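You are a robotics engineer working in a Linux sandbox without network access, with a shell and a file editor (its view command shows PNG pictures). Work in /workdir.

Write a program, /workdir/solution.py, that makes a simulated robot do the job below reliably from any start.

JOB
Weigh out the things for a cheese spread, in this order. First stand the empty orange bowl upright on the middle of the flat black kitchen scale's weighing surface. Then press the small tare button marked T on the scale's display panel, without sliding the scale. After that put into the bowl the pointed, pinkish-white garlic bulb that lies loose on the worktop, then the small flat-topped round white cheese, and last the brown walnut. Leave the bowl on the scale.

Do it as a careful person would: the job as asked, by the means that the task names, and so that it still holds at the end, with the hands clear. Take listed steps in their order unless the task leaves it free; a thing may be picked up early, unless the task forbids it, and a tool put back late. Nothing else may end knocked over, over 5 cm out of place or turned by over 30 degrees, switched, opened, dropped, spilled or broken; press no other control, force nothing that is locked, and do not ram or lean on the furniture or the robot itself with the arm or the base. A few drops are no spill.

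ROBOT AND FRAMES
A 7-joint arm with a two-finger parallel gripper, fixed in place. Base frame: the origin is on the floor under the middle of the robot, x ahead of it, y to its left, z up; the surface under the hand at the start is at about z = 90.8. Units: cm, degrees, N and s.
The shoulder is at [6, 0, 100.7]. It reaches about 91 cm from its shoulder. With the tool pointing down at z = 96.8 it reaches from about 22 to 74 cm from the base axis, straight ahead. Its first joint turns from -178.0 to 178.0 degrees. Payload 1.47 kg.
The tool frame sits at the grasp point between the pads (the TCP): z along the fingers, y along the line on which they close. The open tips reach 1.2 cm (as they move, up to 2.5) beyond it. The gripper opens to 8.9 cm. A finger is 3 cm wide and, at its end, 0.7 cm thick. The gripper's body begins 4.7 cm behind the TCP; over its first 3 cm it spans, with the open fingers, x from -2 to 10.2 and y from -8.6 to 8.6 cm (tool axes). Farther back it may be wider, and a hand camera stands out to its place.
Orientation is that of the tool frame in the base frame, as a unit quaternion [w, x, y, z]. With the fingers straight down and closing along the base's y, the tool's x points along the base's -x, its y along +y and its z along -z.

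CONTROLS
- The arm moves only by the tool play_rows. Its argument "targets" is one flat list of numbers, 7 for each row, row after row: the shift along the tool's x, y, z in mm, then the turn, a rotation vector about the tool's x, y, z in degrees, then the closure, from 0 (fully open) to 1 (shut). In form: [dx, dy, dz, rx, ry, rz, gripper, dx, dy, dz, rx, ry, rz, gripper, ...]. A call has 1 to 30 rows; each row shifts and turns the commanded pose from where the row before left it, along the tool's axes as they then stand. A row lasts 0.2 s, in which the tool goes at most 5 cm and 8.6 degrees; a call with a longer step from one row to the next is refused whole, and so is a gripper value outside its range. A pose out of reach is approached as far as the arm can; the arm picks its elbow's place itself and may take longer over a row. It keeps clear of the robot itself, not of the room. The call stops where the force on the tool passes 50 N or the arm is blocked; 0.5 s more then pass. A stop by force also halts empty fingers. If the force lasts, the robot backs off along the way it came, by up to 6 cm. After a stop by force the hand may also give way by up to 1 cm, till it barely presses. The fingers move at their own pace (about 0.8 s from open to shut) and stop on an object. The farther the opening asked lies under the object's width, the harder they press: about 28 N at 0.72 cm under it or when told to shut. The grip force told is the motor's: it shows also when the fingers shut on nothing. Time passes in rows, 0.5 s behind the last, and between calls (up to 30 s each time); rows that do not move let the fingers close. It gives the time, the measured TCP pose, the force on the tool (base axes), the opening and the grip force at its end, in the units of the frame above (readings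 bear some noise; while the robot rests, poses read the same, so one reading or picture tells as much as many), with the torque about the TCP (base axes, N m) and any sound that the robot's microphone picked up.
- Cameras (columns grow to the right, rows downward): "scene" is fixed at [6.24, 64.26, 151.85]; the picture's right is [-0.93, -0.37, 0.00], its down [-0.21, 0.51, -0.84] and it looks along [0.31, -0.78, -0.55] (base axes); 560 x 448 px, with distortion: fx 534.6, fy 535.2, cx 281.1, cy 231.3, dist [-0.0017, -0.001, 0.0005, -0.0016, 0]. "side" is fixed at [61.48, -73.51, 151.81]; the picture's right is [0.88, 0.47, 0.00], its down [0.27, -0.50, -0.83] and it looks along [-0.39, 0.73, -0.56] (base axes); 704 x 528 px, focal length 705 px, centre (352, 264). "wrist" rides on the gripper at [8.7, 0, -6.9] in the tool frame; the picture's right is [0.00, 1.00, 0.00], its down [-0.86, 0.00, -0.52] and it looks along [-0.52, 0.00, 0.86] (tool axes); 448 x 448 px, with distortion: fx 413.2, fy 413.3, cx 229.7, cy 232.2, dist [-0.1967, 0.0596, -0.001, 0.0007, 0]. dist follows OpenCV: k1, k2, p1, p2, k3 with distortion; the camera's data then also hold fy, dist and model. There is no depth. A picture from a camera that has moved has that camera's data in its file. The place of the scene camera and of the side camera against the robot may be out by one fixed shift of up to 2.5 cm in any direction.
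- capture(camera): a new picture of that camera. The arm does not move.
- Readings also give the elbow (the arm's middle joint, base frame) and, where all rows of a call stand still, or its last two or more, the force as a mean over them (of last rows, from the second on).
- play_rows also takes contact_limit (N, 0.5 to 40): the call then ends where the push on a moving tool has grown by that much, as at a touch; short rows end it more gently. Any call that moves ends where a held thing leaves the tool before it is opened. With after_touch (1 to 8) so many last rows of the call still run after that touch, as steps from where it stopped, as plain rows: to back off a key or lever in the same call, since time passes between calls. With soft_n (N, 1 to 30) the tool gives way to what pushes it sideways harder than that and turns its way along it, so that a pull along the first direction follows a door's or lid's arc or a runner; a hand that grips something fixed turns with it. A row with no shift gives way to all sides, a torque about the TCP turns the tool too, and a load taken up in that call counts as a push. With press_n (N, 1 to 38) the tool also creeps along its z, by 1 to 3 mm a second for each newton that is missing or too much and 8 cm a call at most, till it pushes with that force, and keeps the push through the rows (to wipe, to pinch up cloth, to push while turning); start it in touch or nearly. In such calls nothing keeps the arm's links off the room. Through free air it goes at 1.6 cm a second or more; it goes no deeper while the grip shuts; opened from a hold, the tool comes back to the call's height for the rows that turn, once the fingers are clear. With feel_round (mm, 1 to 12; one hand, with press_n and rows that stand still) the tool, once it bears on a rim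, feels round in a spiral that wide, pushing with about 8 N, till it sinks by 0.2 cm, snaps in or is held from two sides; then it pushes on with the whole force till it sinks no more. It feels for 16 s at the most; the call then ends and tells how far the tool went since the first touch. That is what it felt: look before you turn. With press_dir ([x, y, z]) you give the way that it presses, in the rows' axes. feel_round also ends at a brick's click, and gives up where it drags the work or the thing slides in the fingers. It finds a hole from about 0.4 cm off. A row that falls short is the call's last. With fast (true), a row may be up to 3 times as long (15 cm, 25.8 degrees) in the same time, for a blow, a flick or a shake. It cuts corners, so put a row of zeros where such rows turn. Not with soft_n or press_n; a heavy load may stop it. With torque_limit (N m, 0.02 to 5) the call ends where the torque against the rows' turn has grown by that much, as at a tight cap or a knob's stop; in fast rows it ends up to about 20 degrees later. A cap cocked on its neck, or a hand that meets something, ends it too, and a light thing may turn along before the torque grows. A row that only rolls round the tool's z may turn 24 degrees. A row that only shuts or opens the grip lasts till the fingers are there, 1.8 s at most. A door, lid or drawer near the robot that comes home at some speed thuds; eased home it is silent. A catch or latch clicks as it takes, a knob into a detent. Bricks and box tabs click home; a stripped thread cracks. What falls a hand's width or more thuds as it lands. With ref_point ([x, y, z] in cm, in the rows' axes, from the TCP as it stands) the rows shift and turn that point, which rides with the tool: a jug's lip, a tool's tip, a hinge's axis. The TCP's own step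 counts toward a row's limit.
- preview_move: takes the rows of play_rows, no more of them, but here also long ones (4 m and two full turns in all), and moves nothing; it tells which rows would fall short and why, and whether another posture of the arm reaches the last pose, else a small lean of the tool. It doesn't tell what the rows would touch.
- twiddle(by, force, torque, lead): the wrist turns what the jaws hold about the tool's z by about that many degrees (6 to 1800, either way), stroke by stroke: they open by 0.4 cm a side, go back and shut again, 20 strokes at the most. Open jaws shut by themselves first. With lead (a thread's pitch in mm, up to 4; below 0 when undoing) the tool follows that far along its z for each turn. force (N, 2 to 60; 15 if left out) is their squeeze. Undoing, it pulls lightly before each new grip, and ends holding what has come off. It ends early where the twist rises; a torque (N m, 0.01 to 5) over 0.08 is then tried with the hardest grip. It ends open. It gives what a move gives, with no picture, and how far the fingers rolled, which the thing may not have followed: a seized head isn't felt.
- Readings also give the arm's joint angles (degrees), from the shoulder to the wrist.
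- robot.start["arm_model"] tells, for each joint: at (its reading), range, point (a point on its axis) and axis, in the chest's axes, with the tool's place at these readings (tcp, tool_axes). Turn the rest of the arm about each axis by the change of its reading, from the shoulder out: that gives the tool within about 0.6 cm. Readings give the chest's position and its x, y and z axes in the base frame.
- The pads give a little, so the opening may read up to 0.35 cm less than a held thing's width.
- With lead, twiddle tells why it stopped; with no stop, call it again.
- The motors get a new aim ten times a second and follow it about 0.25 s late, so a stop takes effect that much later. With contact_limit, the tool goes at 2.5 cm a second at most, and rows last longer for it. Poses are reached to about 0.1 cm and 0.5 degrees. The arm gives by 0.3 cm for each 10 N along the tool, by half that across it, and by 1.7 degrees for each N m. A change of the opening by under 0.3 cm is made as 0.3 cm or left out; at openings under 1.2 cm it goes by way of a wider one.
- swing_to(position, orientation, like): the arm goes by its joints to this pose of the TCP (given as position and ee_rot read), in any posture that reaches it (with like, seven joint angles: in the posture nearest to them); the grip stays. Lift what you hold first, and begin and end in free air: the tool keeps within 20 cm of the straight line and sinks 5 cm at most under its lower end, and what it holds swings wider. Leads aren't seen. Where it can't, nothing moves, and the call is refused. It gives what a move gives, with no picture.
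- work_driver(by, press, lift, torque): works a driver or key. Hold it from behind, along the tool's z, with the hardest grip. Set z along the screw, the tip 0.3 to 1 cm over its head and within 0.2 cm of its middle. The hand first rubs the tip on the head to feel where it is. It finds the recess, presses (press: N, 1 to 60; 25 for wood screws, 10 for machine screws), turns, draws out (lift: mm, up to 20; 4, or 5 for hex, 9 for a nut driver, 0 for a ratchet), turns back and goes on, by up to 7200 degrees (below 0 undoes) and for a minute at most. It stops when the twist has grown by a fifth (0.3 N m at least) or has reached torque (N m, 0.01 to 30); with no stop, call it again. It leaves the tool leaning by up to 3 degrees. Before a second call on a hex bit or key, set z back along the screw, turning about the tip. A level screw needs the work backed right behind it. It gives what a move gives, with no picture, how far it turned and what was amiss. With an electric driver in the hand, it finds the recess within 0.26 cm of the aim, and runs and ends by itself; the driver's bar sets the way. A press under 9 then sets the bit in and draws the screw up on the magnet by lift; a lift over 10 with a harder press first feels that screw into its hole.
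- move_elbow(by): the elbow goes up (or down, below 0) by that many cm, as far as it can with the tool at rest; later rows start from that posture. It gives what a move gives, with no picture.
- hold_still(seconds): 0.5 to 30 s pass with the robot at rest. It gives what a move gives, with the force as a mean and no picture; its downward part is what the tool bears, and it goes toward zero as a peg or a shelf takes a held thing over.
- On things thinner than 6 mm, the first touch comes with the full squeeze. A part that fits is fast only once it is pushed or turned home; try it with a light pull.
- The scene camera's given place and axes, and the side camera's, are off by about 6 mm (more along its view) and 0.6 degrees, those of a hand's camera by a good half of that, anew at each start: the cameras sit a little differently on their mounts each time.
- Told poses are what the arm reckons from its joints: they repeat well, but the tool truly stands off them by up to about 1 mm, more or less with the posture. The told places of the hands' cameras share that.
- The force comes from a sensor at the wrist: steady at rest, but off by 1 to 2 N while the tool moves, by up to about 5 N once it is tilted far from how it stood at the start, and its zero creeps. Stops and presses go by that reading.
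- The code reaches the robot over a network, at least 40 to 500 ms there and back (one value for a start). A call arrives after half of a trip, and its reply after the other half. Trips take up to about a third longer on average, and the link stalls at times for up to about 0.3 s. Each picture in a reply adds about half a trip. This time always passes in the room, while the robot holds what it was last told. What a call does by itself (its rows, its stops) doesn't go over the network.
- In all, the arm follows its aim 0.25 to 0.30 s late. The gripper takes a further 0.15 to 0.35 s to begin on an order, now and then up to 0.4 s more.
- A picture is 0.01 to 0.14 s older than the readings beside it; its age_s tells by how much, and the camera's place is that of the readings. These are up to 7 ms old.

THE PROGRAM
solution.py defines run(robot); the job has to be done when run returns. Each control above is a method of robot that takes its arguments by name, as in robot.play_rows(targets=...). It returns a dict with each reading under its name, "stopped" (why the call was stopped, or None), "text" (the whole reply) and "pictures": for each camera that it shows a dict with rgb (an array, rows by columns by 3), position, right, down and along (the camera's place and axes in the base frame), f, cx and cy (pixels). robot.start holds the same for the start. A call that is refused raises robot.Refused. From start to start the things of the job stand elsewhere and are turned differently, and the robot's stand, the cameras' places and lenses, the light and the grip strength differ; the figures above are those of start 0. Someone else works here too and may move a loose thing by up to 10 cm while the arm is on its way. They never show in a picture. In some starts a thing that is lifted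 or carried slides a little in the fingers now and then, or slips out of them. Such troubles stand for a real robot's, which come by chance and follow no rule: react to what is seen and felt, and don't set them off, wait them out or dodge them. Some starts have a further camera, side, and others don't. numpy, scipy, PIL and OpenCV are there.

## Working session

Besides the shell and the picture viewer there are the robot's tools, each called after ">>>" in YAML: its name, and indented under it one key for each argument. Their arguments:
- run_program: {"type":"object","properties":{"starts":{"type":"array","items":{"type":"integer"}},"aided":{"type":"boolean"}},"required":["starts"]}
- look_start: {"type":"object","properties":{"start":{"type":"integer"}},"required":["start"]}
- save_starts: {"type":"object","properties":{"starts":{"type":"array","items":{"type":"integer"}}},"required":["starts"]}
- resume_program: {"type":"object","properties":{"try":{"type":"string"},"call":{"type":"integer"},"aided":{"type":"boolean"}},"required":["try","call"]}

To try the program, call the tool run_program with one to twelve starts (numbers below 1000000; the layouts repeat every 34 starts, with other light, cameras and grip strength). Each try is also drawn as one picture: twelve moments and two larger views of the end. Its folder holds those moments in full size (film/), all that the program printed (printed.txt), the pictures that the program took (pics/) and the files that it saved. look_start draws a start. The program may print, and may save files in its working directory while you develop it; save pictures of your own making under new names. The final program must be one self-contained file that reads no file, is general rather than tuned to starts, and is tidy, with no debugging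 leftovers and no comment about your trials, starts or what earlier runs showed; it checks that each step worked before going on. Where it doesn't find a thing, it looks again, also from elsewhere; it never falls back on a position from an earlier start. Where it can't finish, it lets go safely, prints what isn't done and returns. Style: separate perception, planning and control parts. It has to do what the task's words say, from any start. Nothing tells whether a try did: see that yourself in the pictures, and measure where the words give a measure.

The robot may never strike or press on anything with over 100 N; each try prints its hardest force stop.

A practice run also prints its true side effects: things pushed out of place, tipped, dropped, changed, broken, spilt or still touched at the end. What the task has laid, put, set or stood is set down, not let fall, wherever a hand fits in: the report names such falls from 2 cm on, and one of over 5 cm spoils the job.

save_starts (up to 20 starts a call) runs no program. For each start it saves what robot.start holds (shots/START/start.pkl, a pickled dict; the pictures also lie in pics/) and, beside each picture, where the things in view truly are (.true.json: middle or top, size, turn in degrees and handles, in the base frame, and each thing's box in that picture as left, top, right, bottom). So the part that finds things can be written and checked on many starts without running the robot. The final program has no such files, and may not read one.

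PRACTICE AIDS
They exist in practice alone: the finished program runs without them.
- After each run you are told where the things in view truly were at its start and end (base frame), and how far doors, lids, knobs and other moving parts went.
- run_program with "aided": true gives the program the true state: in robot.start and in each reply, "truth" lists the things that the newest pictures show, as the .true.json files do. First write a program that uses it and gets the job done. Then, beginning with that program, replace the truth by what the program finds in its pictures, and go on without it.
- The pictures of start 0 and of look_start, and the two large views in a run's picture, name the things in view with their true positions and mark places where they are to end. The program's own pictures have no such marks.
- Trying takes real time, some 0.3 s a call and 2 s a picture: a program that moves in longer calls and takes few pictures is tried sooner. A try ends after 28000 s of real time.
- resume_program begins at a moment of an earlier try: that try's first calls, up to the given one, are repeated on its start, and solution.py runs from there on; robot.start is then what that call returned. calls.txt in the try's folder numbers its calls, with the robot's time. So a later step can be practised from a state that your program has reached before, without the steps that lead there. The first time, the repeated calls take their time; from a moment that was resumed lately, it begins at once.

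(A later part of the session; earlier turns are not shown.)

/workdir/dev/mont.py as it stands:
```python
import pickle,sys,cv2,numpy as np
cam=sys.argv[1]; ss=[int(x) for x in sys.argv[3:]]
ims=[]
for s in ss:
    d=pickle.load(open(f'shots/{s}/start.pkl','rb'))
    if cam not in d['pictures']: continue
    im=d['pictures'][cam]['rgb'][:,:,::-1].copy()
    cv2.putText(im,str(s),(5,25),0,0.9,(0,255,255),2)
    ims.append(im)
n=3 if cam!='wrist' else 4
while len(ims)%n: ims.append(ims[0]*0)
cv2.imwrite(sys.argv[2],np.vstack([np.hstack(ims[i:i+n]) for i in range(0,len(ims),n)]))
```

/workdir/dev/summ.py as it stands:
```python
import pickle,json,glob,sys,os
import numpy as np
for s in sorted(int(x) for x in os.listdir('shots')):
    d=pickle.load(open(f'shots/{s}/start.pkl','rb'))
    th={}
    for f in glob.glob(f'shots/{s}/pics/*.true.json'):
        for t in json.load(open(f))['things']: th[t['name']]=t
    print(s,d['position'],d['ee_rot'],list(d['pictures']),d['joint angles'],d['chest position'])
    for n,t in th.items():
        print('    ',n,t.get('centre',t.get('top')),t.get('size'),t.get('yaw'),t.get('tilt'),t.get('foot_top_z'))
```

View /workdir/dev/m1.png

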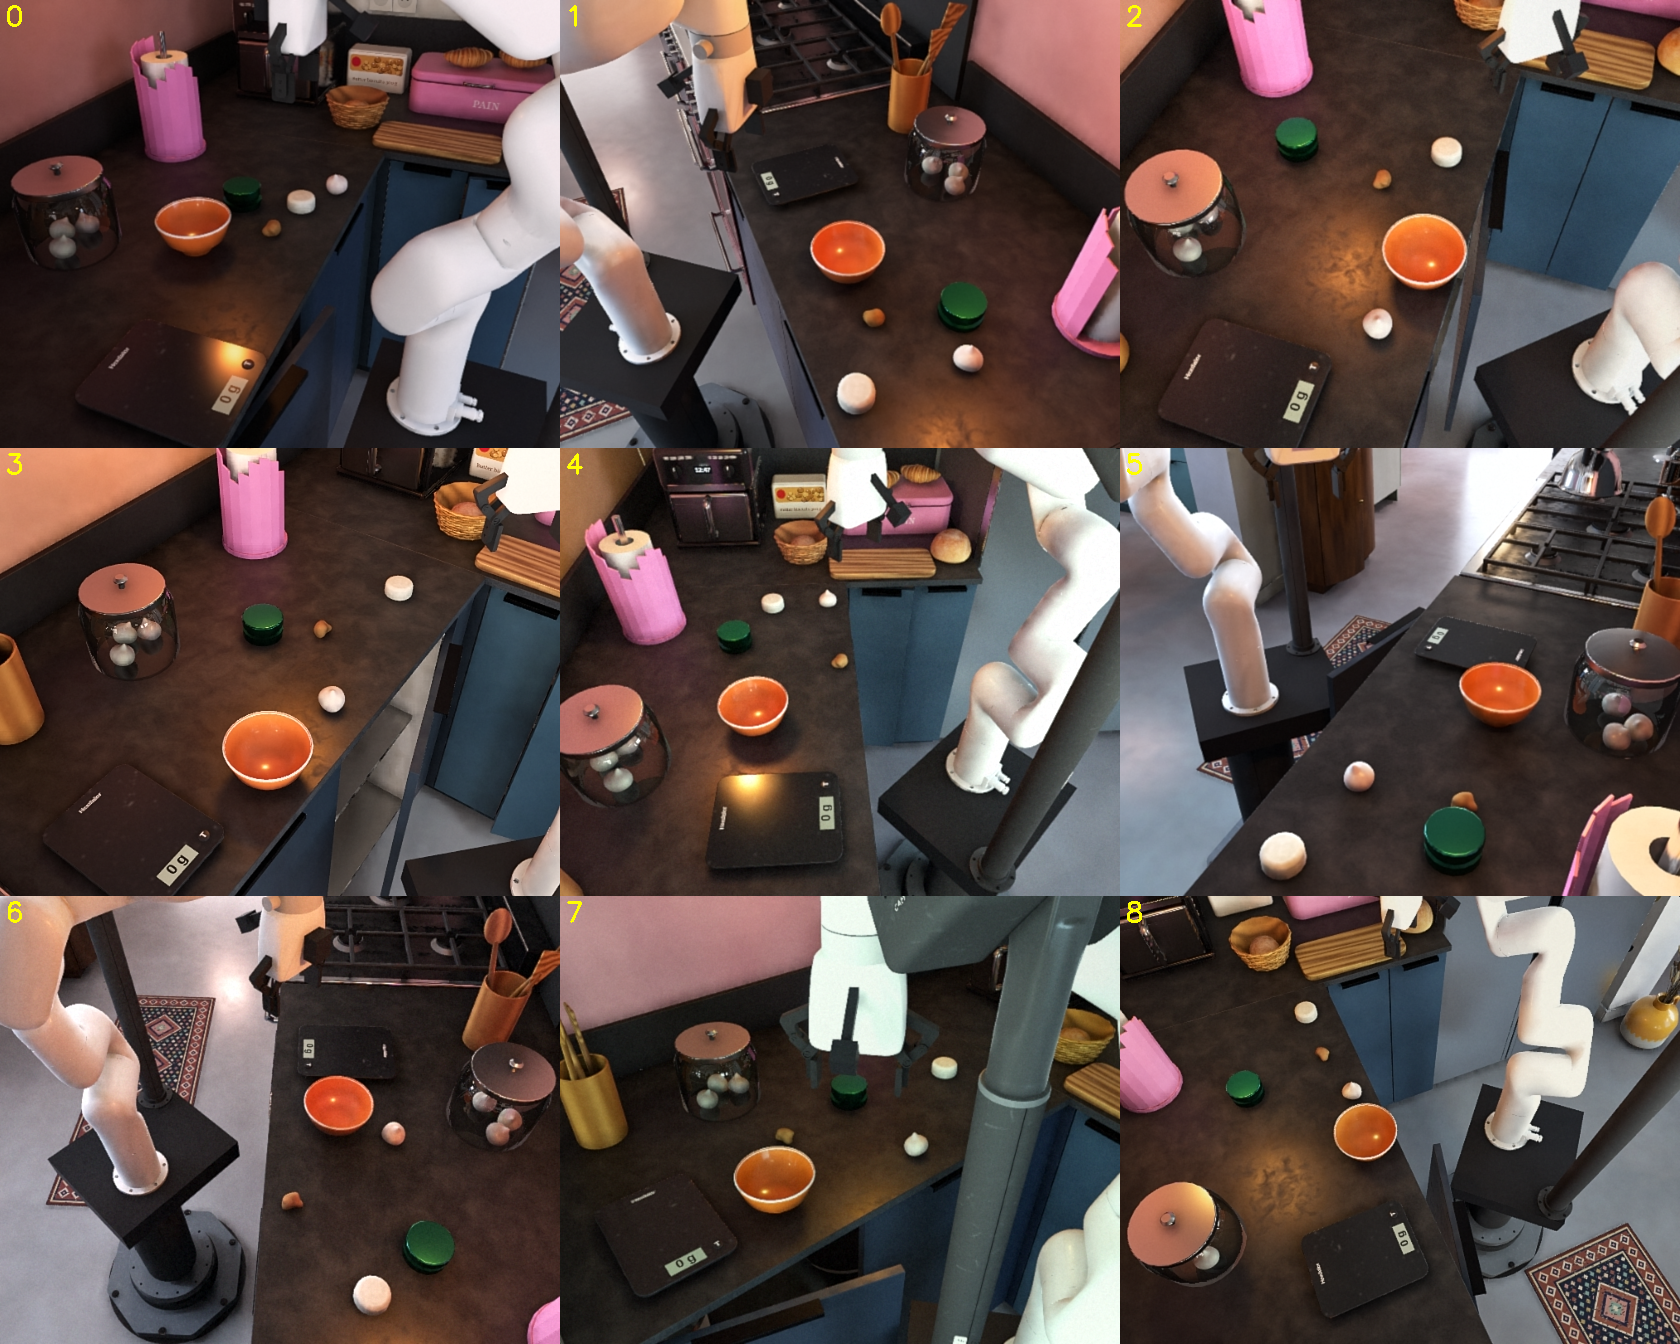

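View /workdir/dev/m2.png

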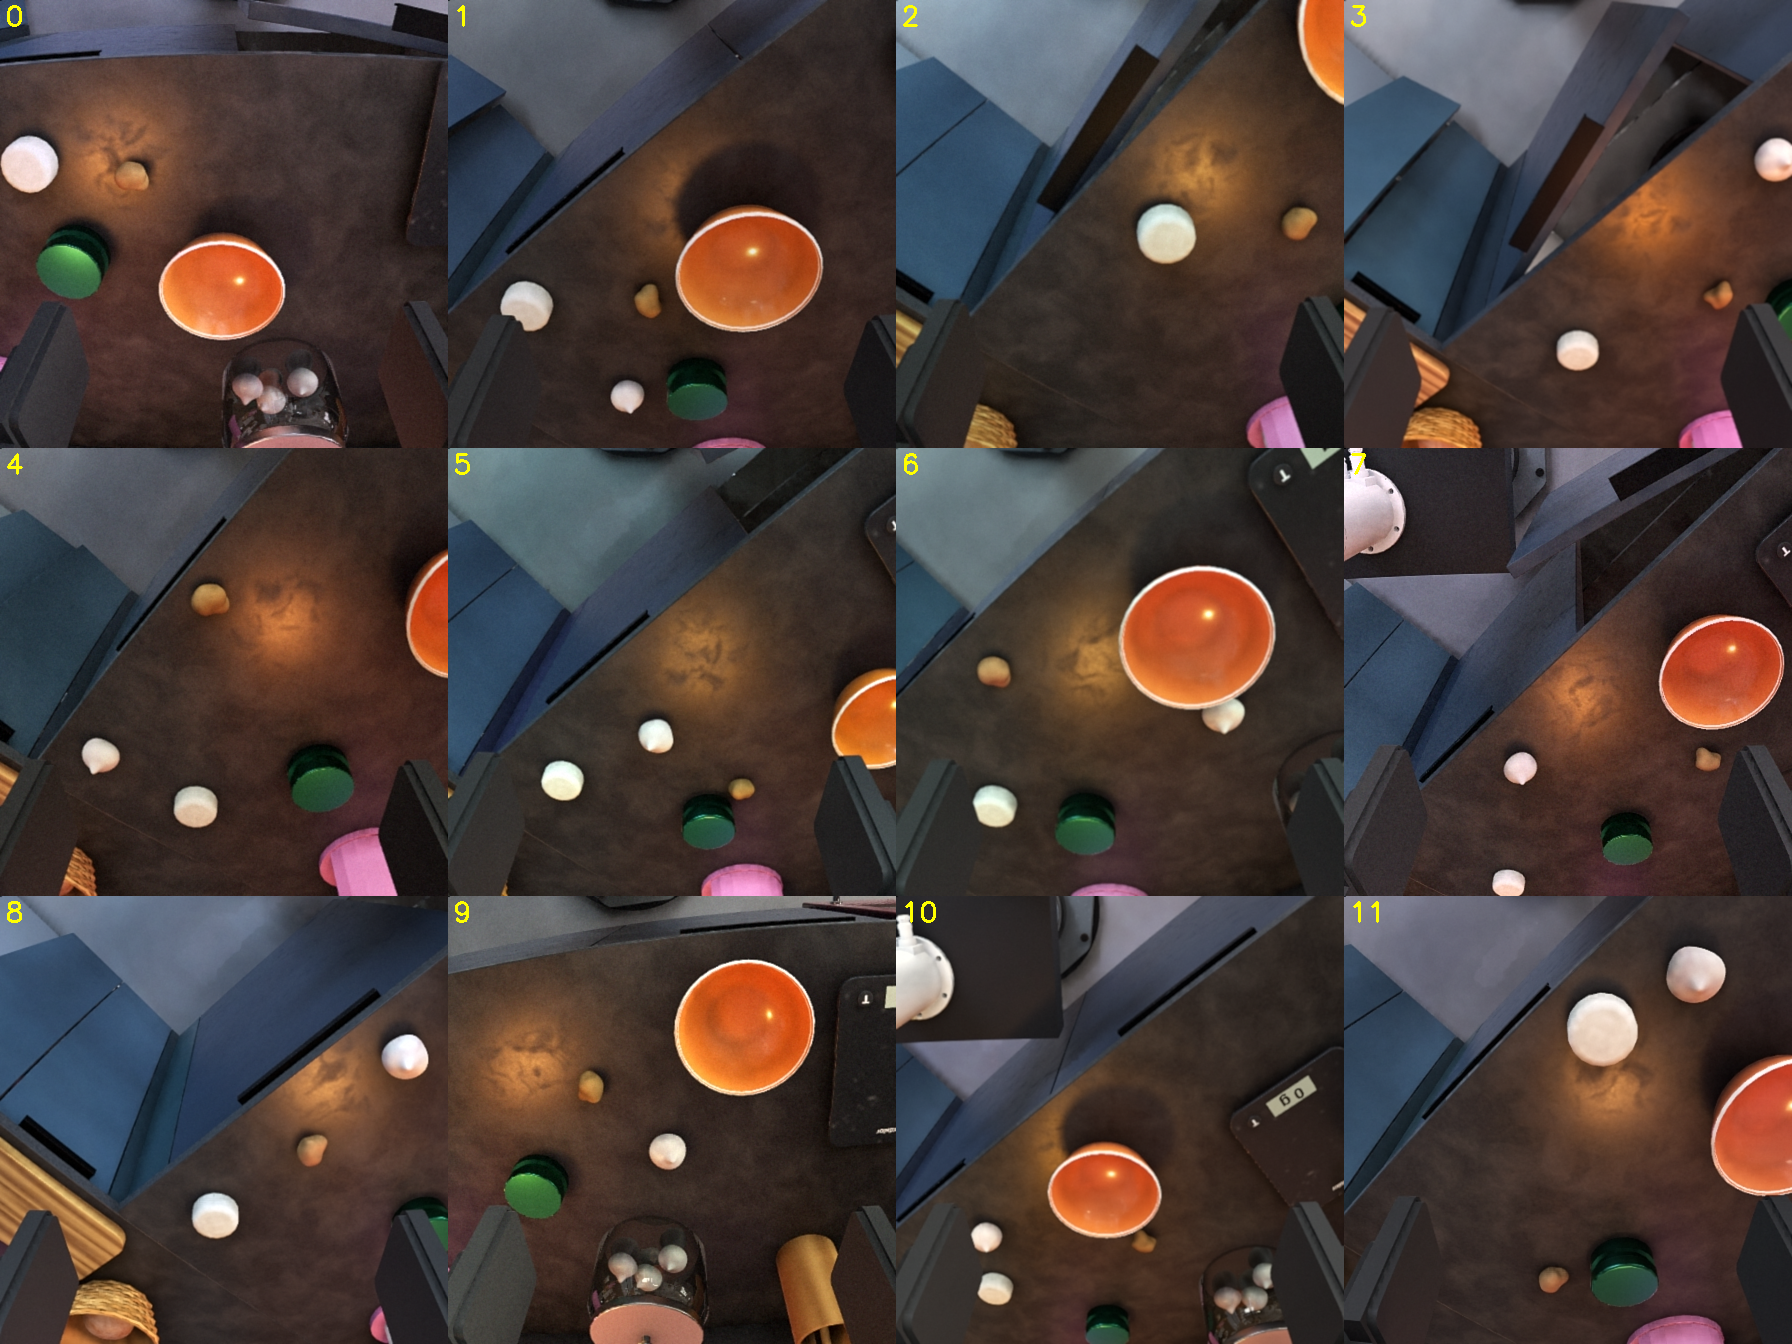

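>>> save_starts:
  starts: [20,21,22,23,24,25,26,27,28,29,30,31,32,33,34,35,36,37,38,39]

```text
shots/20: start.pkl, pics/000_scene.true.json, pics/000_wrist.true.json, pics/000_side.true.json
shots/21: start.pkl, pics/000_scene.true.json, pics/000_wrist.true.json, pics/000_side.true.json
shots/22: start.pkl, pics/000_scene.true.json, pics/000_wrist.true.json, pics/000_side.true.json
shots/23: start.pkl, pics/000_scene.true.json, pics/000_wrist.true.json, pics/000_side.true.json
shots/24: start.pkl, pics/000_scene.true.json, pics/000_wrist.true.json, pics/000_side.true.json
shots/25: start.pkl, pics/000_scene.true.json, pics/000_wrist.true.json, pics/000_side.true.json
shots/26: start.pkl, pics/000_scene.true.json, pics/000_wrist.true.json, pics/000_side.true.json
shots/27: start.pkl, pics/000_scene.true.json, pics/000_wrist.true.json, pics/000_side.true.json
shots/28: start.pkl, pics/000_scene.true.json, pics/000_wrist.true.json, pics/000_side.true.json
shots/29: start.pkl, pics/000_scene.true.json, pics/000_wrist.true.json, pics/000_side.true.json
shots/30: start.pkl, pics/000_scene.true.json, pics/000_wrist.true.json, pics/000_side.true.json
shots/31: start.pkl, pics/000_scene.true.json, pics/000_wrist.true.json, pics/000_side.true.json
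shots/32: start.pkl, pics/000_scene.true.json, pics/000_wrist.true.json, pics/000_side.true.json
shots/33: start.pkl, pics/000_scene.true.json, pics/000_wrist.true.json, pics/000_side.true.json
shots/34: start.pkl, pics/000_scene.true.json, pics/000_wrist.true.json, pics/000_side.true.json
shots/35: start.pkl, pics/000_scene.true.json, pics/000_wrist.true.json, pics/000_side.true.json
shots/36: start.pkl, pics/000_scene.true.json, pics/000_wrist.true.json, pics/000_side.true.json
shots/37: start.pkl, pics/000_scene.true.json, pics/000_wrist.true.json, pics/000_side.true.json
shots/38: start.pkl, pics/000_scene.true.json, pics/000_wrist.true.json, pics/000_side.true.json
shots/39: start.pkl, pics/000_scene.true.json, pics/000_wrist.true.json, pics/000_side.true.json
```

```bash
cd /workdir; python3 dev/summ.py | awk '/^2[0-9] |^3[0-9] /{p=1} p' | grep -v "kitchen scale \[" | grep -v tare | cut -c1-150 | sed 's/\[13.6, 12.9, 7.0\]//; s/\[14.6, 14.0\]//; s/\[4.8, 4.8, 4.8\]//; s/\[6.0, 6.0, 3.0\]//; s/\[3.8, 3.1, 3.1\]//; s/\[8.2, 8.2, 4.6\]//'; python3 dev/mont.py side dev/m1.png 1 2 3 7 12 19
```

```text
20 [30.02, 11.26, 118.6] [-0.001, -0.001, 1.0, -0.001] ['scene', 'wrist', 'side'] [63.2, -39.1, -20.2, 110.8, -13.1, 106.3, -136.6] [0.02, 0.0, 100.7]
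     cereal bowl [26.6, 28.0, 93.8]  -27.0 0 [90.3, 97.3]
     kitchen scale pan [11.6, 50.3, 92.1]  -41.0 None None
     garlic [51.2, 13.6, 92.6]  46.0 16 [89.4, 95.7]
     goat cheese [57.1, -1.1, 91.8]  -161.0 0 [90.3, 93.3]
     walnut [42.2, 38.4, 91.4]  -12.0 46 [88.7, 94.1]
     herb tin [54.8, 26.7, 92.6]  -131.0 0 [90.3, 94.9]
21 [32.27, -22.15, 123.65] [0.0, 0.001, 1.0, 0.001] ['scene', 'wrist', 'side'] [-34.0, -16.7, -4.5, 88.4, -1.3, 108.2, 141.4] [-0.01, 0.02, 100.71]
     cereal bowl [46.3, 10.7, 94.6]  65.0 0 [91.1, 98.1]
     kitchen scale pan [38.1, 30.1, 92.9]  -87.0 None None
     garlic [35.7, -29.9, 93.4]  138.0 16 [90.2, 96.5]
     goat cheese [42.9, -21.8, 92.6]  93.0 0 [91.1, 94.1]
     walnut [40.9, -8.7, 92.2]  -148.0 46 [89.5, 94.9]
     herb tin [51.1, -17.3, 93.4]  3.0 180 [91.1, 95.7]
22 [20.96, 29.43, 129.39] [0.0, 0.0, 1.0, 0.0] ['scene', 'wrist', 'side'] [60.9, -11.3, 1.6, 71.9, 0.4, 119.4, -117.4] [-0.0, 0.0, 100.68]
     cereal bowl [37.2, 20.8, 94.6]  -35.0 0 [91.1, 98.1]
     kitchen scale pan [28.5, 37.8, 92.9]  -41.0 None None
     garlic [62.7, 20.2, 93.4]  -29.0 16 [90.3, 96.6]
     goat cheese [59.0, -4.1, 92.6]  80.0 0 [91.1, 94.1]
     walnut [63.2, 8.9, 92.3]  -20.0 46 [89.6, 95.0]
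23 [39.08, -2.57, 121.34] [-0.001, -0.001, 1.0, 0.003] ['scene', 'wrist', 'side'] [104.5, -58.4, -39.3, 90.7, -45.0, 130.6, -131.9] [0.0, -0.02, 100.7
     cereal bowl [39.7, 39.6, 95.0]  20.0 0 [91.5, 98.5]
     kitchen scale pan [28.1, 58.2, 93.3]  -47.0 None None
     garlic [50.1, 15.1, 93.8]  -178.0 16 [90.7, 97.0]
     goat cheese [57.6, 8.4, 93.0]  128.0 0 [91.5, 94.5]
     walnut [53.7, 34.1, 92.7]  -85.0 46 [90.0, 95.4]
24 [35.37, 25.04, 124.15] [0.0, 0.0, 1.0, 0.0] ['scene', 'wrist', 'side'] [40.5, -8.1, 0.0, 79.2, 0.0, 108.9, -139.5] [-0.0, -0.01, 100.7]
     cereal bowl [46.2, 22.4, 94.4]  8.0 0 [90.9, 97.9]
     kitchen scale pan [27.8, 48.9, 92.7]  -47.0 None None
     garlic [71.2, 9.0, 93.2]  -116.0 16 [90.1, 96.4]
     goat cheese [58.1, -0.8, 92.4]  -103.0 0 [90.9, 93.9]
     walnut [58.1, 28.6, 92.1]  50.0 46 [89.4, 94.8]
     garlic jar lid [57.3, 57.1, 106.5] [15.2, 15.2, 4.4] -137.0 0 [104.3, 108.7]
25 [12.73, 34.38, 123.17] [0.0, 0.0, 1.0, 0.0] ['scene', 'wrist', 'side'] [78.4, -16.0, 0.3, 88.8, 0.1, 107.2, -101.2] [-0.0, -0.0, 100.7]
     cereal bowl [23.8, 36.5, 94.5]  131.0 0 [91.0, 98.0]
     kitchen scale pan [15.7, 62.7, 92.8]  -47.0 None None
     garlic [37.0, 33.5, 93.3]  -79.0 16 [90.2, 96.5]
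     goat cheese [44.7, 22.0, 92.5]  -21.0 0 [91.0, 94.0]
     walnut [54.1, 26.3, 92.2]  -20.0 46 [89.5, 94.9]
26 [36.99, 4.6, 121.0] [0.0, 0.0, 1.0, 0.0] ['scene', 'wrist', 'side'] [78.5, -38.7, -37.5, 98.2, -24.3, 112.3, -142.1] [-0.02, -0.01, 100.7]
     cereal bowl [31.9, 28.9, 95.2]  -64.0 0 [91.7, 98.7]
     kitchen scale pan [21.8, 46.3, 93.5]  -40.0 None None
     garlic [63.0, 11.3, 94.0]  -85.0 16 [90.9, 97.2]
     goat cheese [53.6, 7.9, 93.2]  54.0 0 [91.7, 94.7]
     walnut [49.6, 25.0, 92.9]  -78.0 46 [90.2, 95.6]
     herb tin [65.5, 23.6, 94.0]  -130.0 0 [91.7, 96.3]
27 [29.14, 26.17, 126.2] [0.0, 0.001, 1.0, 0.0] ['scene', 'wrist', 'side'] [48.1, -12.6, 0.3, 79.7, 0.0, 112.8, -131.5] [0.0, 0.0, 100.72]
     cereal bowl [17.3, 37.0, 95.0]  -29.0 0 [91.5, 98.5]
     kitchen scale pan [5.6, 54.5, 93.3]  -42.0 None None
     garlic [37.5, 17.3, 93.8]  -38.0 16 [90.7, 97.0]
     goat cheese [55.7, 8.5, 93.0]  180.0 0 [91.5, 94.5]
     walnut [23.6, 45.8, 92.7]  102.0 46 [90.0, 95.4]
     herb tin [48.4, 30.2, 93.8]  -132.0 0 [91.5, 96.1]
     garlic jar lid [47.8, 53.0, 107.1] [15.2, 15.2, 4.4] -132.0 0 [104.9, 109.3]
     garlic jar [47.8, 53.0, 98.5] [17.0, 16.2, 14.0] -132.0 0 [91.5, 105.5]
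28 [27.45, -16.49, 129.89] [0.002, 0.001, 1.0, -0.001] ['scene', 'wrist', 'side'] [-36.7, -21.1, -0.5, 79.3, -0.2, 121.6, 142.8] [-0.01, 0.02, 100.69]
     cereal bowl [54.5, 13.0, 94.9]  -175.0 0 [91.4, 98.4]
     kitchen scale pan [53.9, 35.3, 93.2]  -93.0 None None
     garlic [49.2, -3.7, 93.7]  -83.0 16 [90.6, 96.9]
     goat cheese [36.2, -22.8, 92.9]  -169.0 0 [91.4, 94.4]
     walnut [57.7, -22.8, 92.6]  -91.0 46 [89.9, 95.3]
29 [25.46, 28.96, 122.1] [0.0, 0.0, 1.0, -0.001] ['scene', 'wrist', 'side'] [55.4, -17.2, 0.5, 91.9, 0.1, 105.4, -124.1] [-0.02, -0.0, 100.7]
     cereal bowl [42.4, 36.9, 94.2]  -109.0 0 [90.7, 97.7]
     kitchen scale pan [22.3, 43.8, 92.5]  -43.0 None None
     garlic [47.8, 9.4, 93.0]  -69.0 16 [89.9, 96.2]
     goat cheese [62.3, 3.0, 92.2]  -60.0 0 [90.7, 93.7]
     walnut [71.3, 11.8, 91.9]  -124.0 46 [89.2, 94.6]
     garlic jar lid [48.3, 56.8, 106.3] [15.2, 15.2, 4.4] -133.0 0 [104.1, 108.5]
     garlic jar [48.3, 56.8, 97.7] [17.0, 16.2, 14.0] -133.0 0 [90.7, 104.7]
30 [35.67, 16.09, 124.86] [0.0, -0.003, 1.0, -0.003] ['scene', 'wrist', 'side'] [72.8, -20.0, -30.2, 85.4, -10.9, 111.9, -140.3] [-0.01, 0.0, 100.72]
     cereal bowl [28.1, 39.9, 95.3]  -42.0 0 [91.8, 98.8]
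     kitchen scale pan [7.0, 47.0, 93.6]  -38.0 None None
     garlic [36.7, 17.4, 94.1]  -126.0 16 [90.9, 97.3]
     goat cheese [51.1, 8.3, 93.3]  113.0 0 [91.8, 94.8]
     walnut [44.3, 32.3, 93.0]  -59.0 46 [90.3, 95.6]
     herb tin [51.3, 25.6, 94.1]  -128.0 0 [91.8, 96.4]
31 [25.74, 38.46, 122.61] [0.0, 0.0, 1.0, 0.0] ['scene', 'wrist', 'side'] [62.2, -0.4, 0.7, 73.7, 0.0, 106.7, -117.2] [-0.04, -0.02, 100.7]
     cereal bowl [42.4, 22.4, 93.9]  18.0 0 [90.4, 97.4]
     kitchen scale pan [33.0, 46.7, 92.2]  -43.0 None None
     garlic [75.0, 1.8, 92.7]  157.0 16 [89.5, 95.9]
     goat cheese [81.5, 9.9, 91.9]  -8.0 0 [90.4, 93.4]
     walnut [59.2, 24.8, 91.5]  92.0 46 [88.9, 94.2]
     garlic jar lid [56.4, 62.0, 106.0] [15.2, 15.2, 4.4] -133.0 0 [103.8, 108.2]
32 [39.66, 23.9, 121.57] [0.0, -0.001, 1.0, 0.0] ['scene', 'wrist', 'side'] [35.4, -5.6, 0.0, 81.5, 0.0, 104.1, -144.7] [0.0, -0.0, 100.71]
     cereal bowl [63.1, -9.6, 95.1]  -14.0 0 [91.6, 98.6]
     kitchen scale pan [61.2, 12.8, 93.4]  -96.0 None None
     garlic [48.7, -21.1, 93.9]  140.0 16 [90.7, 97.0]
     goat cheese [54.7, -36.3, 93.1]  100.0 0 [91.6, 94.6]
     walnut [58.1, -24.7, 92.7]  116.0 46 [90.0, 95.4]
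     cooker timer knob [46.6, 44.4, 85.2] None None None None
33 [29.89, 11.51, 122.87] [0.0, 0.0, 1.0, 0.0] ['scene', 'wrist', 'side'] [62.4, -34.4, -19.1, 100.5, -11.5, 112.0, -137.9] [-0.01, 0.01, 100.67]
     cereal bowl [41.9, 51.7, 93.9]  -67.0 0 [90.4, 97.4]
     kitchen scale pan [18.1, 63.3, 92.2]  -43.0 None None
     garlic [54.9, 15.4, 92.8]  -142.0 16 [89.6, 95.9]
     goat cheese [56.4, 28.2, 91.9]  -75.0 0 [90.4, 93.4]
     walnut [52.4, 35.3, 91.6]  -125.0 46 [88.9, 94.3]
34 [40.85, 8.74, 122.77] [0.0, 0.0, 1.0, 0.0] ['scene', 'wrist', 'side'] [79.2, -24.3, -43.7, 87.5, -17.5, 109.7, -147.9] [0.02, -0.01, 100.71]
     cereal bowl [52.2, -6.1, 94.3]  -92.0 0 [90.8, 97.8]
     kitchen scale pan [40.1, 23.9, 92.6]  -90.0 None None
     garlic [73.4, 5.7, 93.4]  27.0 19 [90.0, 96.8]
     goat cheese [38.9, -27.1, 92.3]  127.0 0 [90.8, 93.8]
     walnut [40.6, -15.7, 92.0]  -99.0 46 [89.3, 94.7]
     garlic jar lid [73.7, 2.2, 106.4] [15.2, 15.2, 4.4] -180.0 0 [104.2, 108.6]
     wooden spoon [74.7, 29.2, 107.3] [5.2, 1.5, 31.4] -180.0 12 [91.4, 123.1]
     garlic jar [73.7, 2.2, 97.8] [17.0, 16.2, 14.0] -180.0 0 [90.8, 104.8]
35 [37.96, -9.61, 125.26] [0.001, 0.0, 1.0, 0.0] ['scene', 'wrist', 'side'] [-105.1, -37.1, 45.1, 82.8, 30.1, 121.4, 130.4] [0.02, -0.0, 100.71]
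     cereal bowl [45.1, 16.6, 94.5]  -171.0 0 [91.0, 98.0]
     kitchen scale pan [28.5, 42.5, 92.8]  -50.0 None None
     garlic [69.9, 3.0, 93.3]  -128.0 16 [90.2, 96.5]
     goat cheese [53.8, -8.0, 92.5]  7.0 0 [91.0, 94.0]
     walnut [53.0, 6.4, 92.2]  21.0 46 [89.5, 94.9]
36 [8.69, 30.82, 125.05] [0.001, 0.0, 1.0, -0.001] ['scene', 'wrist', 'side'] [84.7, -21.0, 0.2, 89.4, 0.0, 111.7, -95.2] [-0.0, 0.0, 100.69]
     cereal bowl [30.5, 26.6, 94.3]  148.0 0 [90.8, 97.8]
     kitchen scale pan [23.3, 61.4, 92.6]  -42.0 None None
     garlic [23.2, 38.2, 93.1]  -40.0 16 [89.9, 96.2]
     goat cheese [52.2, 11.4, 92.3]  -98.0 0 [90.8, 93.8]
     walnut [50.9, 25.4, 91.9]  -37.0 46 [89.2, 94.6]
37 [2.76, 39.11, 122.54] [0.001, 0.001, 1.0, 0.002] ['scene', 'wrist', 'side'] [92.5, -8.8, 2.0, 83.1, 0.2, 105.5, -85.4] [-0.02, -0.01, 100.7]
     cereal bowl [26.4, 43.6, 95.4]  157.0 0 [91.9, 98.9]
     kitchen scale pan [19.3, 66.1, 93.7]  -46.0 None None
     garlic [38.5, 30.4, 94.2]  -41.0 16 [91.0, 97.3]
     goat cheese [67.8, 8.1, 93.4]  61.0 0 [91.9, 94.9]
     walnut [58.2, 27.3, 93.0]  144.0 46 [90.3, 95.7]
38 [18.08, 35.4, 125.05] [0.001, 0.001, 1.0, 0.001] ['scene', 'wrist', 'side'] [66.5, -9.4, 3.9, 78.9, 0.6, 110.4, -109.3] [0.0, -0.01, 100.72]
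     cereal bowl [39.4, 35.2, 94.7]  82.0 0 [91.2, 98.2]
     kitchen scale pan [20.4, 47.0, 93.0]  -41.0 None None
     garlic [60.5, -4.0, 93.5]  112.0 16 [90.4, 96.7]
     goat cheese [70.0, 7.6, 92.7]  -117.0 0 [91.2, 94.2]
     walnut [40.4, 10.3, 92.4]  -84.0 46 [89.7, 95.1]
     garlic jar lid [47.1, 60.0, 106.8] [15.2, 15.2, 4.4] -131.0 0 [104.6, 109.0]
39 [39.01, -4.0, 123.02] [0.0, 0.0, 1.0, 0.0] ['scene', 'wrist', 'side'] [-97.3, -42.9, 43.6, 89.0, 33.0, 120.4, 135.8] [-0.01, -0.01, 100.67]
     cereal bowl [49.6, 37.3, 93.7]  -154.0 0 [90.2, 97.2]
     kitchen scale pan [31.5, 45.6, 92.0]  -48.0 None None
     garlic [55.0, 9.4, 92.5]  57.0 16 [89.4, 95.7]
     goat cheese [64.0, -4.5, 91.7]  66.0 0 [90.2, 93.2]
     walnut [65.5, 21.9, 91.4]  -98.0 46 [88.7, 94.1]
```

View /workdir/dev/m1.png

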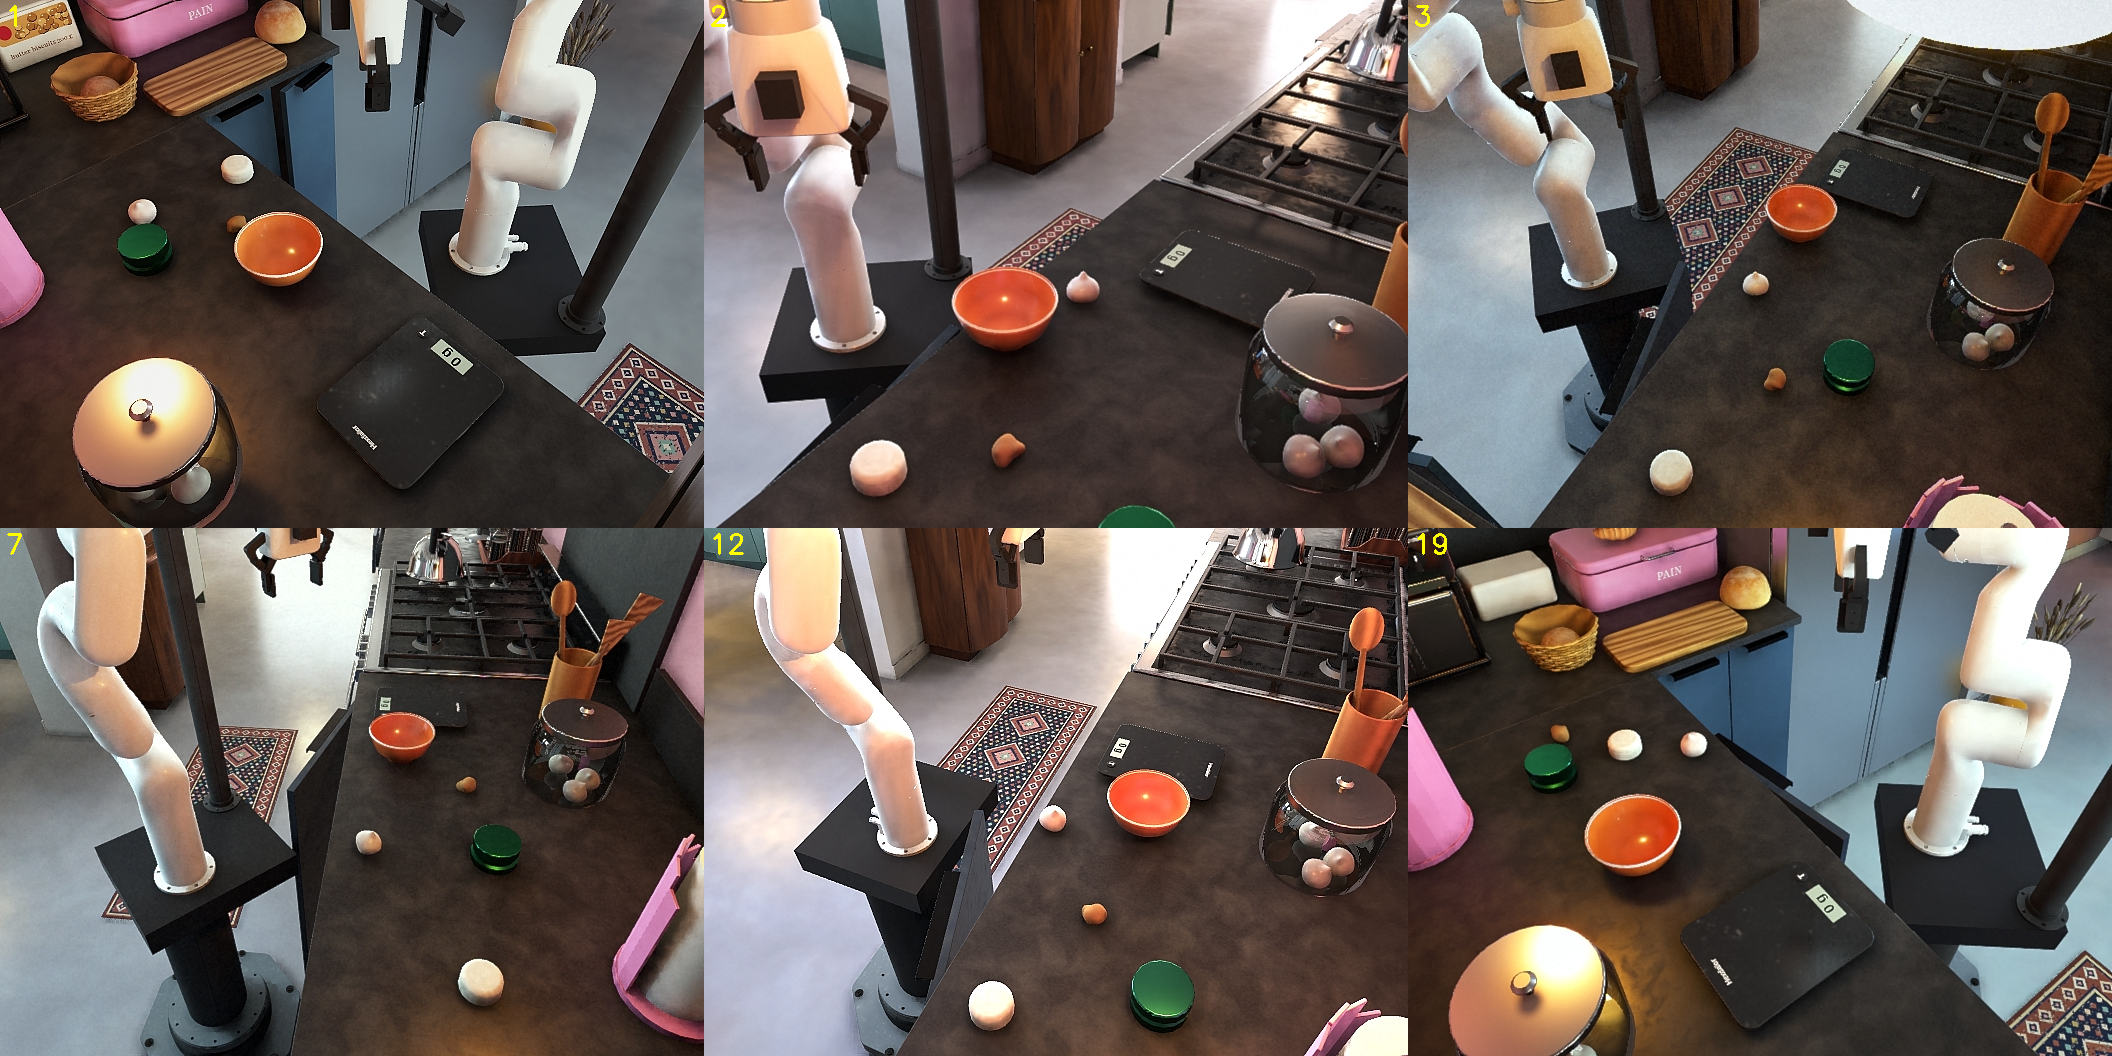

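```bash
cd /workdir; cat > solution.py <<'E'
import numpy as np, pickle, time
from scipy.spatial.transform import Rotation as Rot

def tool_frame(az, tilt=0.0, roll=0.0):
    base = np.array([[1,0,0],[0,-1,0],[0,0,-1.0]])
    return (Rot.from_euler('z',az,degrees=True)*Rot.from_euler('y',-tilt,degrees=True)).as_matrix()@base@Rot.from_euler('z',roll,degrees=True).as_matrix()
def quat(R):
    x,y,z,w=Rot.from_matrix(R).as_quat(); return [w,x,y,z]
def pose(r):
    w,x,y,z=r['ee_rot']; return np.array(r['position'],float),Rot.from_quat([x,y,z,w]).as_matrix()
def rows_to(p0,R0,p1,R1,g):
    rv=Rot.from_matrix(R0.T@R1).as_rotvec()
    n=int(max(1,np.ceil(np.linalg.norm(p1-p0)/4),np.ceil(np.degrees(np.linalg.norm(rv))/8)))
    out=[];R=R0
    for i in range(n):
        out+= list(R.T@(p1-p0)/n*10)+list(np.degrees(rv)/n)+[g]
        R=R@Rot.from_rotvec(rv/n).as_matrix()
    return [float(v) for v in out]
def run(robot):
    log=[robot.start]
    def at(az,r,z): return np.array([6+r*np.cos(np.radians(az)),r*np.sin(np.radians(az)),z])
    r=robot.start
    p,R=pose(r)
    az=float(np.degrees(np.arctan2(p[1],p[0]-6)))
    r=robot.swing_to(position=list(at(az,36,127)),orientation=quat(tool_frame(az,20)),like=[az,-20,0,80,0,80,0])
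    print(r['text']); print(r.keys(), r['pictures'].keys())
    first=True
    for az,tilt,rr,z in [(a,25,38,128) for a in (-50,-25,0,25,50,75,100)]+[(a,52,46,130) for a in (90,68,46,24,2,-20,-42)]:
        p,R=pose(r)
        r=robot.play_rows(targets=rows_to(p,R,at(az,rr,z),tool_frame(az,tilt),0))
        if first: print(r['text']); print(r.keys(), r['pictures'].keys())
        print(az,tilt,r['t'],np.round(np.array(r['position'])-at(az,rr,z),2),r['joint angles'],r['force'],r['stopped'])
        if 'wrist' not in r['pictures']:
            r=robot.capture(camera='wrist')
            if first: print(r['text']); print(r.keys())
        first=False
        log.append(r)
    p,R=pose(r)
    pv=robot.preview_move(targets=[0,0,100,0,0,0,0, 0,0,400,0,0,0,0])
    print(pv)
    pickle.dump(log,open('log.pkl','wb'))
E
```

```text
(no output)
```

>>> run_program:
  starts: [0]
  aided: true

```text
start 0: the program crashed; ended at 7 s after 3 calls; force stops 0; side effects: none; picture: runs/003_start0/film.png
truly, at the start (base frame, cm): cereal bowl middle [52.2, -6.0, 94.3], turned -92.0 degrees; kitchen scale pan top [40.1, 23.9, 92.6], turned -89.0 degrees; kitchen scale tare button middle [29.7, 18.4, 92.7], slid to -0.0 (shut 0.0, open 0.2); garlic middle [34.2, -36.4, 93.1], turned -135.0 degrees; goat cheese middle [38.9, -27.1, 92.3], turned 127.0 degrees; walnut middle [40.6, -15.7, 92.0], turned -99.0 degrees; herb tin middle [51.2, -24.0, 93.1], turned 1.0 degrees; kitchen scale middle [38.3, 23.9, 91.7], turned -89.0 degrees
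truly, at the end (base frame, cm): cereal bowl middle [52.2, -6.0, 94.3], turned -92.0 degrees; kitchen scale pan top [40.1, 23.9, 92.6], turned -89.0 degrees; kitchen scale tare button middle [29.7, 18.4, 92.7], slid to -0.0 (shut 0.0, open 0.2); garlic middle [34.2, -36.4, 93.1], turned -135.0 degrees; goat cheese middle [38.9, -27.1, 92.3], turned 127.0 degrees; walnut middle [40.6, -15.7, 92.0], turned -99.0 degrees; herb tin middle [51.2, -24.0, 93.1], turned 1.0 degrees
truly, parts that move: kitchen scale tare button slides from 0 (shut) to 2 (open) mm: -0 at the start, -0 to -0 on the way, -0 at the end
t: 3.9
position: [41.35, -6.91, 126.98]
ee_rot: [0.019, 0.98, -0.093, 0.173]
force: [0.3, 0.5, -0.3]
wrist_torque: [-0.07, 0.04, -0.06]
width: 8.89
grasp_force: 0.1
joint angles: [-9.9, -28.5, -0.6, 99.3, -0.7, 89.2, 0.3]
elbow: [-3.2, 1.61, 128.98]
chest position: [0.01, -0.0, 100.72]
chest axes: [[1.0, 0.0, 0.0], [0.0, 1.0, 0.0], [0.0, 0.0, 1.0]]
dict_keys(['stopped', 'text', 't', 'position', 'ee_rot', 'force', 'wrist_torque', 'width', 'grasp_force', 'joint angles', 'elbow', 'chest position', 'chest axes', 'truth', 'pictures']) dict_keys([])
t: 6.2
position: [30.32, -29.06, 127.89]
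ee_rot: [0.09, 0.885, -0.414, 0.194]
force: [0.4, -0.1, -0.3]
wrist_torque: [0.01, 0.05, -0.02]
width: 8.89
grasp_force: 0.1
joint angles: [-25.3, -30.0, -14.2, 99.8, -11.5, 84.9, 9.5]
elbow: [-3.79, 3.21, 128.6]
joints allow a turn about the tool's z of: [220.0, -220.0]
chest position: [0.01, -0.0, 100.72]
chest axes: [[1.0, 0.0, 0.0], [0.0, 1.0, 0.0], [0.0, 0.0, 1.0]]
dict_keys(['stopped', 'text', 't', 'position', 'ee_rot', 'force', 'wrist_torque', 'width', 'grasp_force', 'joint angles', 'elbow', "joints allow a turn about the tool's z of", 'chest position', 'chest axes', 'truth', 'pictures']) dict_keys([])
-50 25 6.2 [-0.11  0.05 -0.11] [-25.3, -30.0, -14.2, 99.8, -11.5, 84.9, 9.5] [0.4, -0.1, -0.3] None
taken
dict_keys(['stopped', 'text', 'taken', 'truth', 'pictures'])
Traceback (most recent call last):
  File "solution.py", line 29, in run
    p,R=pose(r)
        ~~~~^^^
  File "solution.py", line 10, in pose
    w,x,y,z=r['ee_rot']; return np.array(r['position'],float),Rot.from_quat([x,y,z,w]).as_matrix()
            ~^^^^^^^^^^
KeyError: 'ee_rot'
```

```bash
cd /workdir; python3 - <<'E'
s=open('solution.py').read()
s=s.replace("""            r=robot.capture(camera='wrist')
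            if first: print(r['text']); print(r.keys())""","""            c=robot.capture(camera='wrist'); r=dict(r); r['pictures']=c['pictures']; r['truth']=c.get('truth')""")
s=s.replace("        if first: print(r['text']); print(r.keys(), r['pictures'].keys())\n","").replace("    print(r['text']); print(r.keys(), r['pictures'].keys())\n","")
open('solution.py','w').write(s)
E
```

```text
(no output)
```

>>> run_program:
  starts: [0]
  aided: true

```text
start 0: the program ran to its end; ended at 39 s after 30 calls; force stops 0; side effects: none; picture: runs/004_start0/film.png
truly, at the start (base frame, cm): cereal bowl middle [52.2, -6.0, 94.3], turned -92.0 degrees; kitchen scale pan top [40.1, 23.9, 92.6], turned -89.0 degrees; kitchen scale tare button middle [29.7, 18.4, 92.7], slid to -0.0 (shut 0.0, open 0.2); garlic middle [34.2, -36.4, 93.1], turned -135.0 degrees; goat cheese middle [38.9, -27.1, 92.3], turned 127.0 degrees; walnut middle [40.6, -15.7, 92.0], turned -99.0 degrees; herb tin middle [51.2, -24.0, 93.1], turned 1.0 degrees; kitchen scale middle [38.3, 23.9, 91.7], turned -89.0 degrees
truly, at the end (base frame, cm): cereal bowl middle [52.2, -6.0, 94.3], turned -92.0 degrees; kitchen scale pan top [40.1, 23.9, 92.6], turned -89.0 degrees; kitchen scale tare button middle [29.7, 18.4, 92.7], slid to -0.0 (shut 0.0, open 0.2); garlic middle [34.2, -36.4, 93.1], turned -135.0 degrees; goat cheese middle [38.9, -27.1, 92.3], turned 127.0 degrees; walnut middle [40.6, -15.7, 92.0], turned -99.0 degrees; herb tin middle [51.2, -24.0, 93.1], turned 1.0 degrees
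truly, parts that move: kitchen scale tare button slides from 0 (shut) to 2 (open) mm: -0 at the start, -0 to -0 on the way, -0 at the end
-50 25 6.0 [-0.08 -0.09  0.  ] [-25.8, -30.0, -14.0, 99.9, -11.4, 84.5, 9.2] [0.6, 0.1, -0.3] None
-25 25 8.2 [0.04 0.12 0.01] [-15.4, -28.5, -5.4, 99.7, -4.5, 84.0, 3.7] [0.3, -0.1, -0.1] None
0 25 11.1 [ 0.04 -0.06 -0.08] [-5.0, -28.7, 3.0, 100.4, 2.1, 83.2, -1.7] [0.2, 0.3, -0.3] None
25 25 13.2 [-0.1  -0.01  0.09] [5.6, -29.6, 11.2, 100.0, 8.9, 84.1, -7.3] [-0.2, 0.8, -0.3] None
50 25 15.2 [ 0.02 -0.05  0.06] [16.5, -31.2, 18.5, 99.4, 16.2, 85.8, -13.3] [0.8, 0.5, -0.3] None
75 25 18.1 [0.07 0.02 0.02] [26.1, -34.2, 25.8, 98.6, 24.1, 88.8, -19.3] [0.2, 0.8, -0.4] None
100 25 21.6 [ 3.24 -0.15 -0.06] [130.1, -32.4, -19.0, 100.2, -17.1, 86.3, 14.3] [0.0, 0.4, -0.1] None
90 52 23.7 [0.05 0.05 0.09] [125.9, -36.7, -22.7, 115.6, -29.2, 48.8, 19.7] [0.0, 0.9, -0.4] None
68 52 25.7 [-0.08 -0.1   0.  ] [111.8, -39.1, -26.5, 115.4, -36.5, 51.6, 25.3] [0.0, 0.9, -0.8] None
46 52 28.6 [-0.02  0.08  0.  ] [100.1, -42.4, -31.1, 114.4, -44.6, 55.7, 30.0] [0.4, 1.0, -0.8] None
24 52 30.6 [-0.09  0.02  0.08] [86.6, -46.1, -33.6, 113.7, -52.2, 60.9, 34.4] [0.4, 0.9, -0.8] None
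2 52 32.9 [-0.05 -0.1   0.06] [72.2, -49.8, -35.2, 113.0, -58.6, 66.2, 37.7] [0.5, 0.6, -0.5] None
-20 52 35.8 [ 0.11 -0.04 -0.07] [59.4, -54.8, -36.4, 112.2, -65.7, 72.8, 40.9] [0.7, 0.3, -0.3] None
-42 52 37.9 [-0.03 -0.03  0.05] [45.2, -59.2, -35.8, 111.3, -71.8, 80.3, 42.9] [0.7, -0.4, -0.1] None
{'stopped': None, 'text': 'every row is in reach', 'every row is in reach': '', 'truth': [{'name': 'cereal bowl', 'centre': [52.2, -6.0, 94.3], 'size': [13.6, 12.9, 7.0], 'yaw': -92.0, 'tilt': 0, 'foot_top_z': [90.8, 97.8]}, {'name': 'kitchen scale pan', 'top': [40.1, 23.9, 92.6], 'size': [14.6, 14.0], 'yaw': -89.0}, {'name': 'kitchen scale tare button', 'centre': [29.7, 18.4, 92.7], 'handles': [[29.7, 18.4, 92.9]], 'moves': 'slides', 'axis': [0.0, 0.0, -1.0], 'now': -0.0, 'shut_open': [0.0, 0.2]}, {'name': 'garlic', 'centre': [34.2, -36.4, 93.1], 'size': [4.8, 4.8, 4.8], 'yaw': -135.0, 'tilt': 16, 'foot_top_z': [90.0, 96.3]}, {'name': 'goat cheese', 'centre': [38.9, -27.1, 92.3], 'size': [6.0, 6.0, 3.0], 'yaw': 127.0, 'tilt': 0, 'foot_top_z': [90.8, 93.8]}, {'name': 'walnut', 'centre': [40.6, -15.7, 92.0], 'size': [3.8, 3.1, 3.1], 'yaw': -99.0, 'tilt': 46, 'foot_top_z': [89.3, 94.7]}, {'name': 'herb tin', 'centre': [51.2, -24.0, 93.1], 'size': [8.2, 8.2, 4.6], 'yaw': 1.0, 'tilt': 180, 'foot_top_z': [90.8, 95.4]}], 'pictures': {}}
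```

```bash
cd /workdir; ls runs/004_start0 runs/004_start0/*/ | head -70; cat runs/004_start0/calls.txt | head -8; cat > dev/mlog.py <<'E'
import pickle,sys,cv2,numpy as np
log=pickle.load(open(sys.argv[1],'rb'))
ims=[]
for i,r in enumerate(log):
    im=r['pictures']['wrist']['rgb'][:,:,::-1].copy()
    cv2.putText(im,str(i),(5,25),0,0.9,(0,255,255),2); ims.append(im)
n=5
while len(ims)%n: ims.append(ims[0]*0)
m=np.vstack([np.hstack(ims[i:i+n]) for i in range(0,len(ims),n)])
cv2.imwrite('dev/m1.png',cv2.resize(m,None,fx=0.8,fy=0.8,interpolation=cv2.INTER_AREA))
E
python3 dev/mlog.py runs/004_start0/log.pkl
```

```text
runs/004_start0:
calls.txt
film
film.png
log.pkl
pics
printed.txt
solution.py

runs/004_start0/film/:
00_0s.png
01_6s.png
02_6s.png
03_11s.png
04_18s.png
05_18s.png
06_24s.png
07_24s.png
08_29s.png
09_36s.png
10_36s.png
11_39s.png

runs/004_start0/pics/:
000_scene.json
000_scene.png
000_side.json
000_side.png
000_wrist.json
000_wrist.png
004_wrist.json
004_wrist.png
006_wrist.json
006_wrist.png
009_wrist.json
009_wrist.png
011_wrist.json
011_wrist.png
013_wrist.json
013_wrist.png
016_wrist.json
016_wrist.png
018_wrist.json
018_wrist.png
021_wrist.json
021_wrist.png
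023_wrist.json
023_wrist.png
025_wrist.json
025_wrist.png
028_wrist.json
028_wrist.png
030_wrist.json
030_wrist.png
033_wrist.json
033_wrist.png
035_wrist.json
035_wrist.png
1 3.9 s swing_to
2 6.0 s play_rows
3 6.3 s capture
4 8.2 s play_rows
5 8.5 s capture
6 11.1 s play_rows
7 11.3 s capture
8 13.2 s play_rows
```

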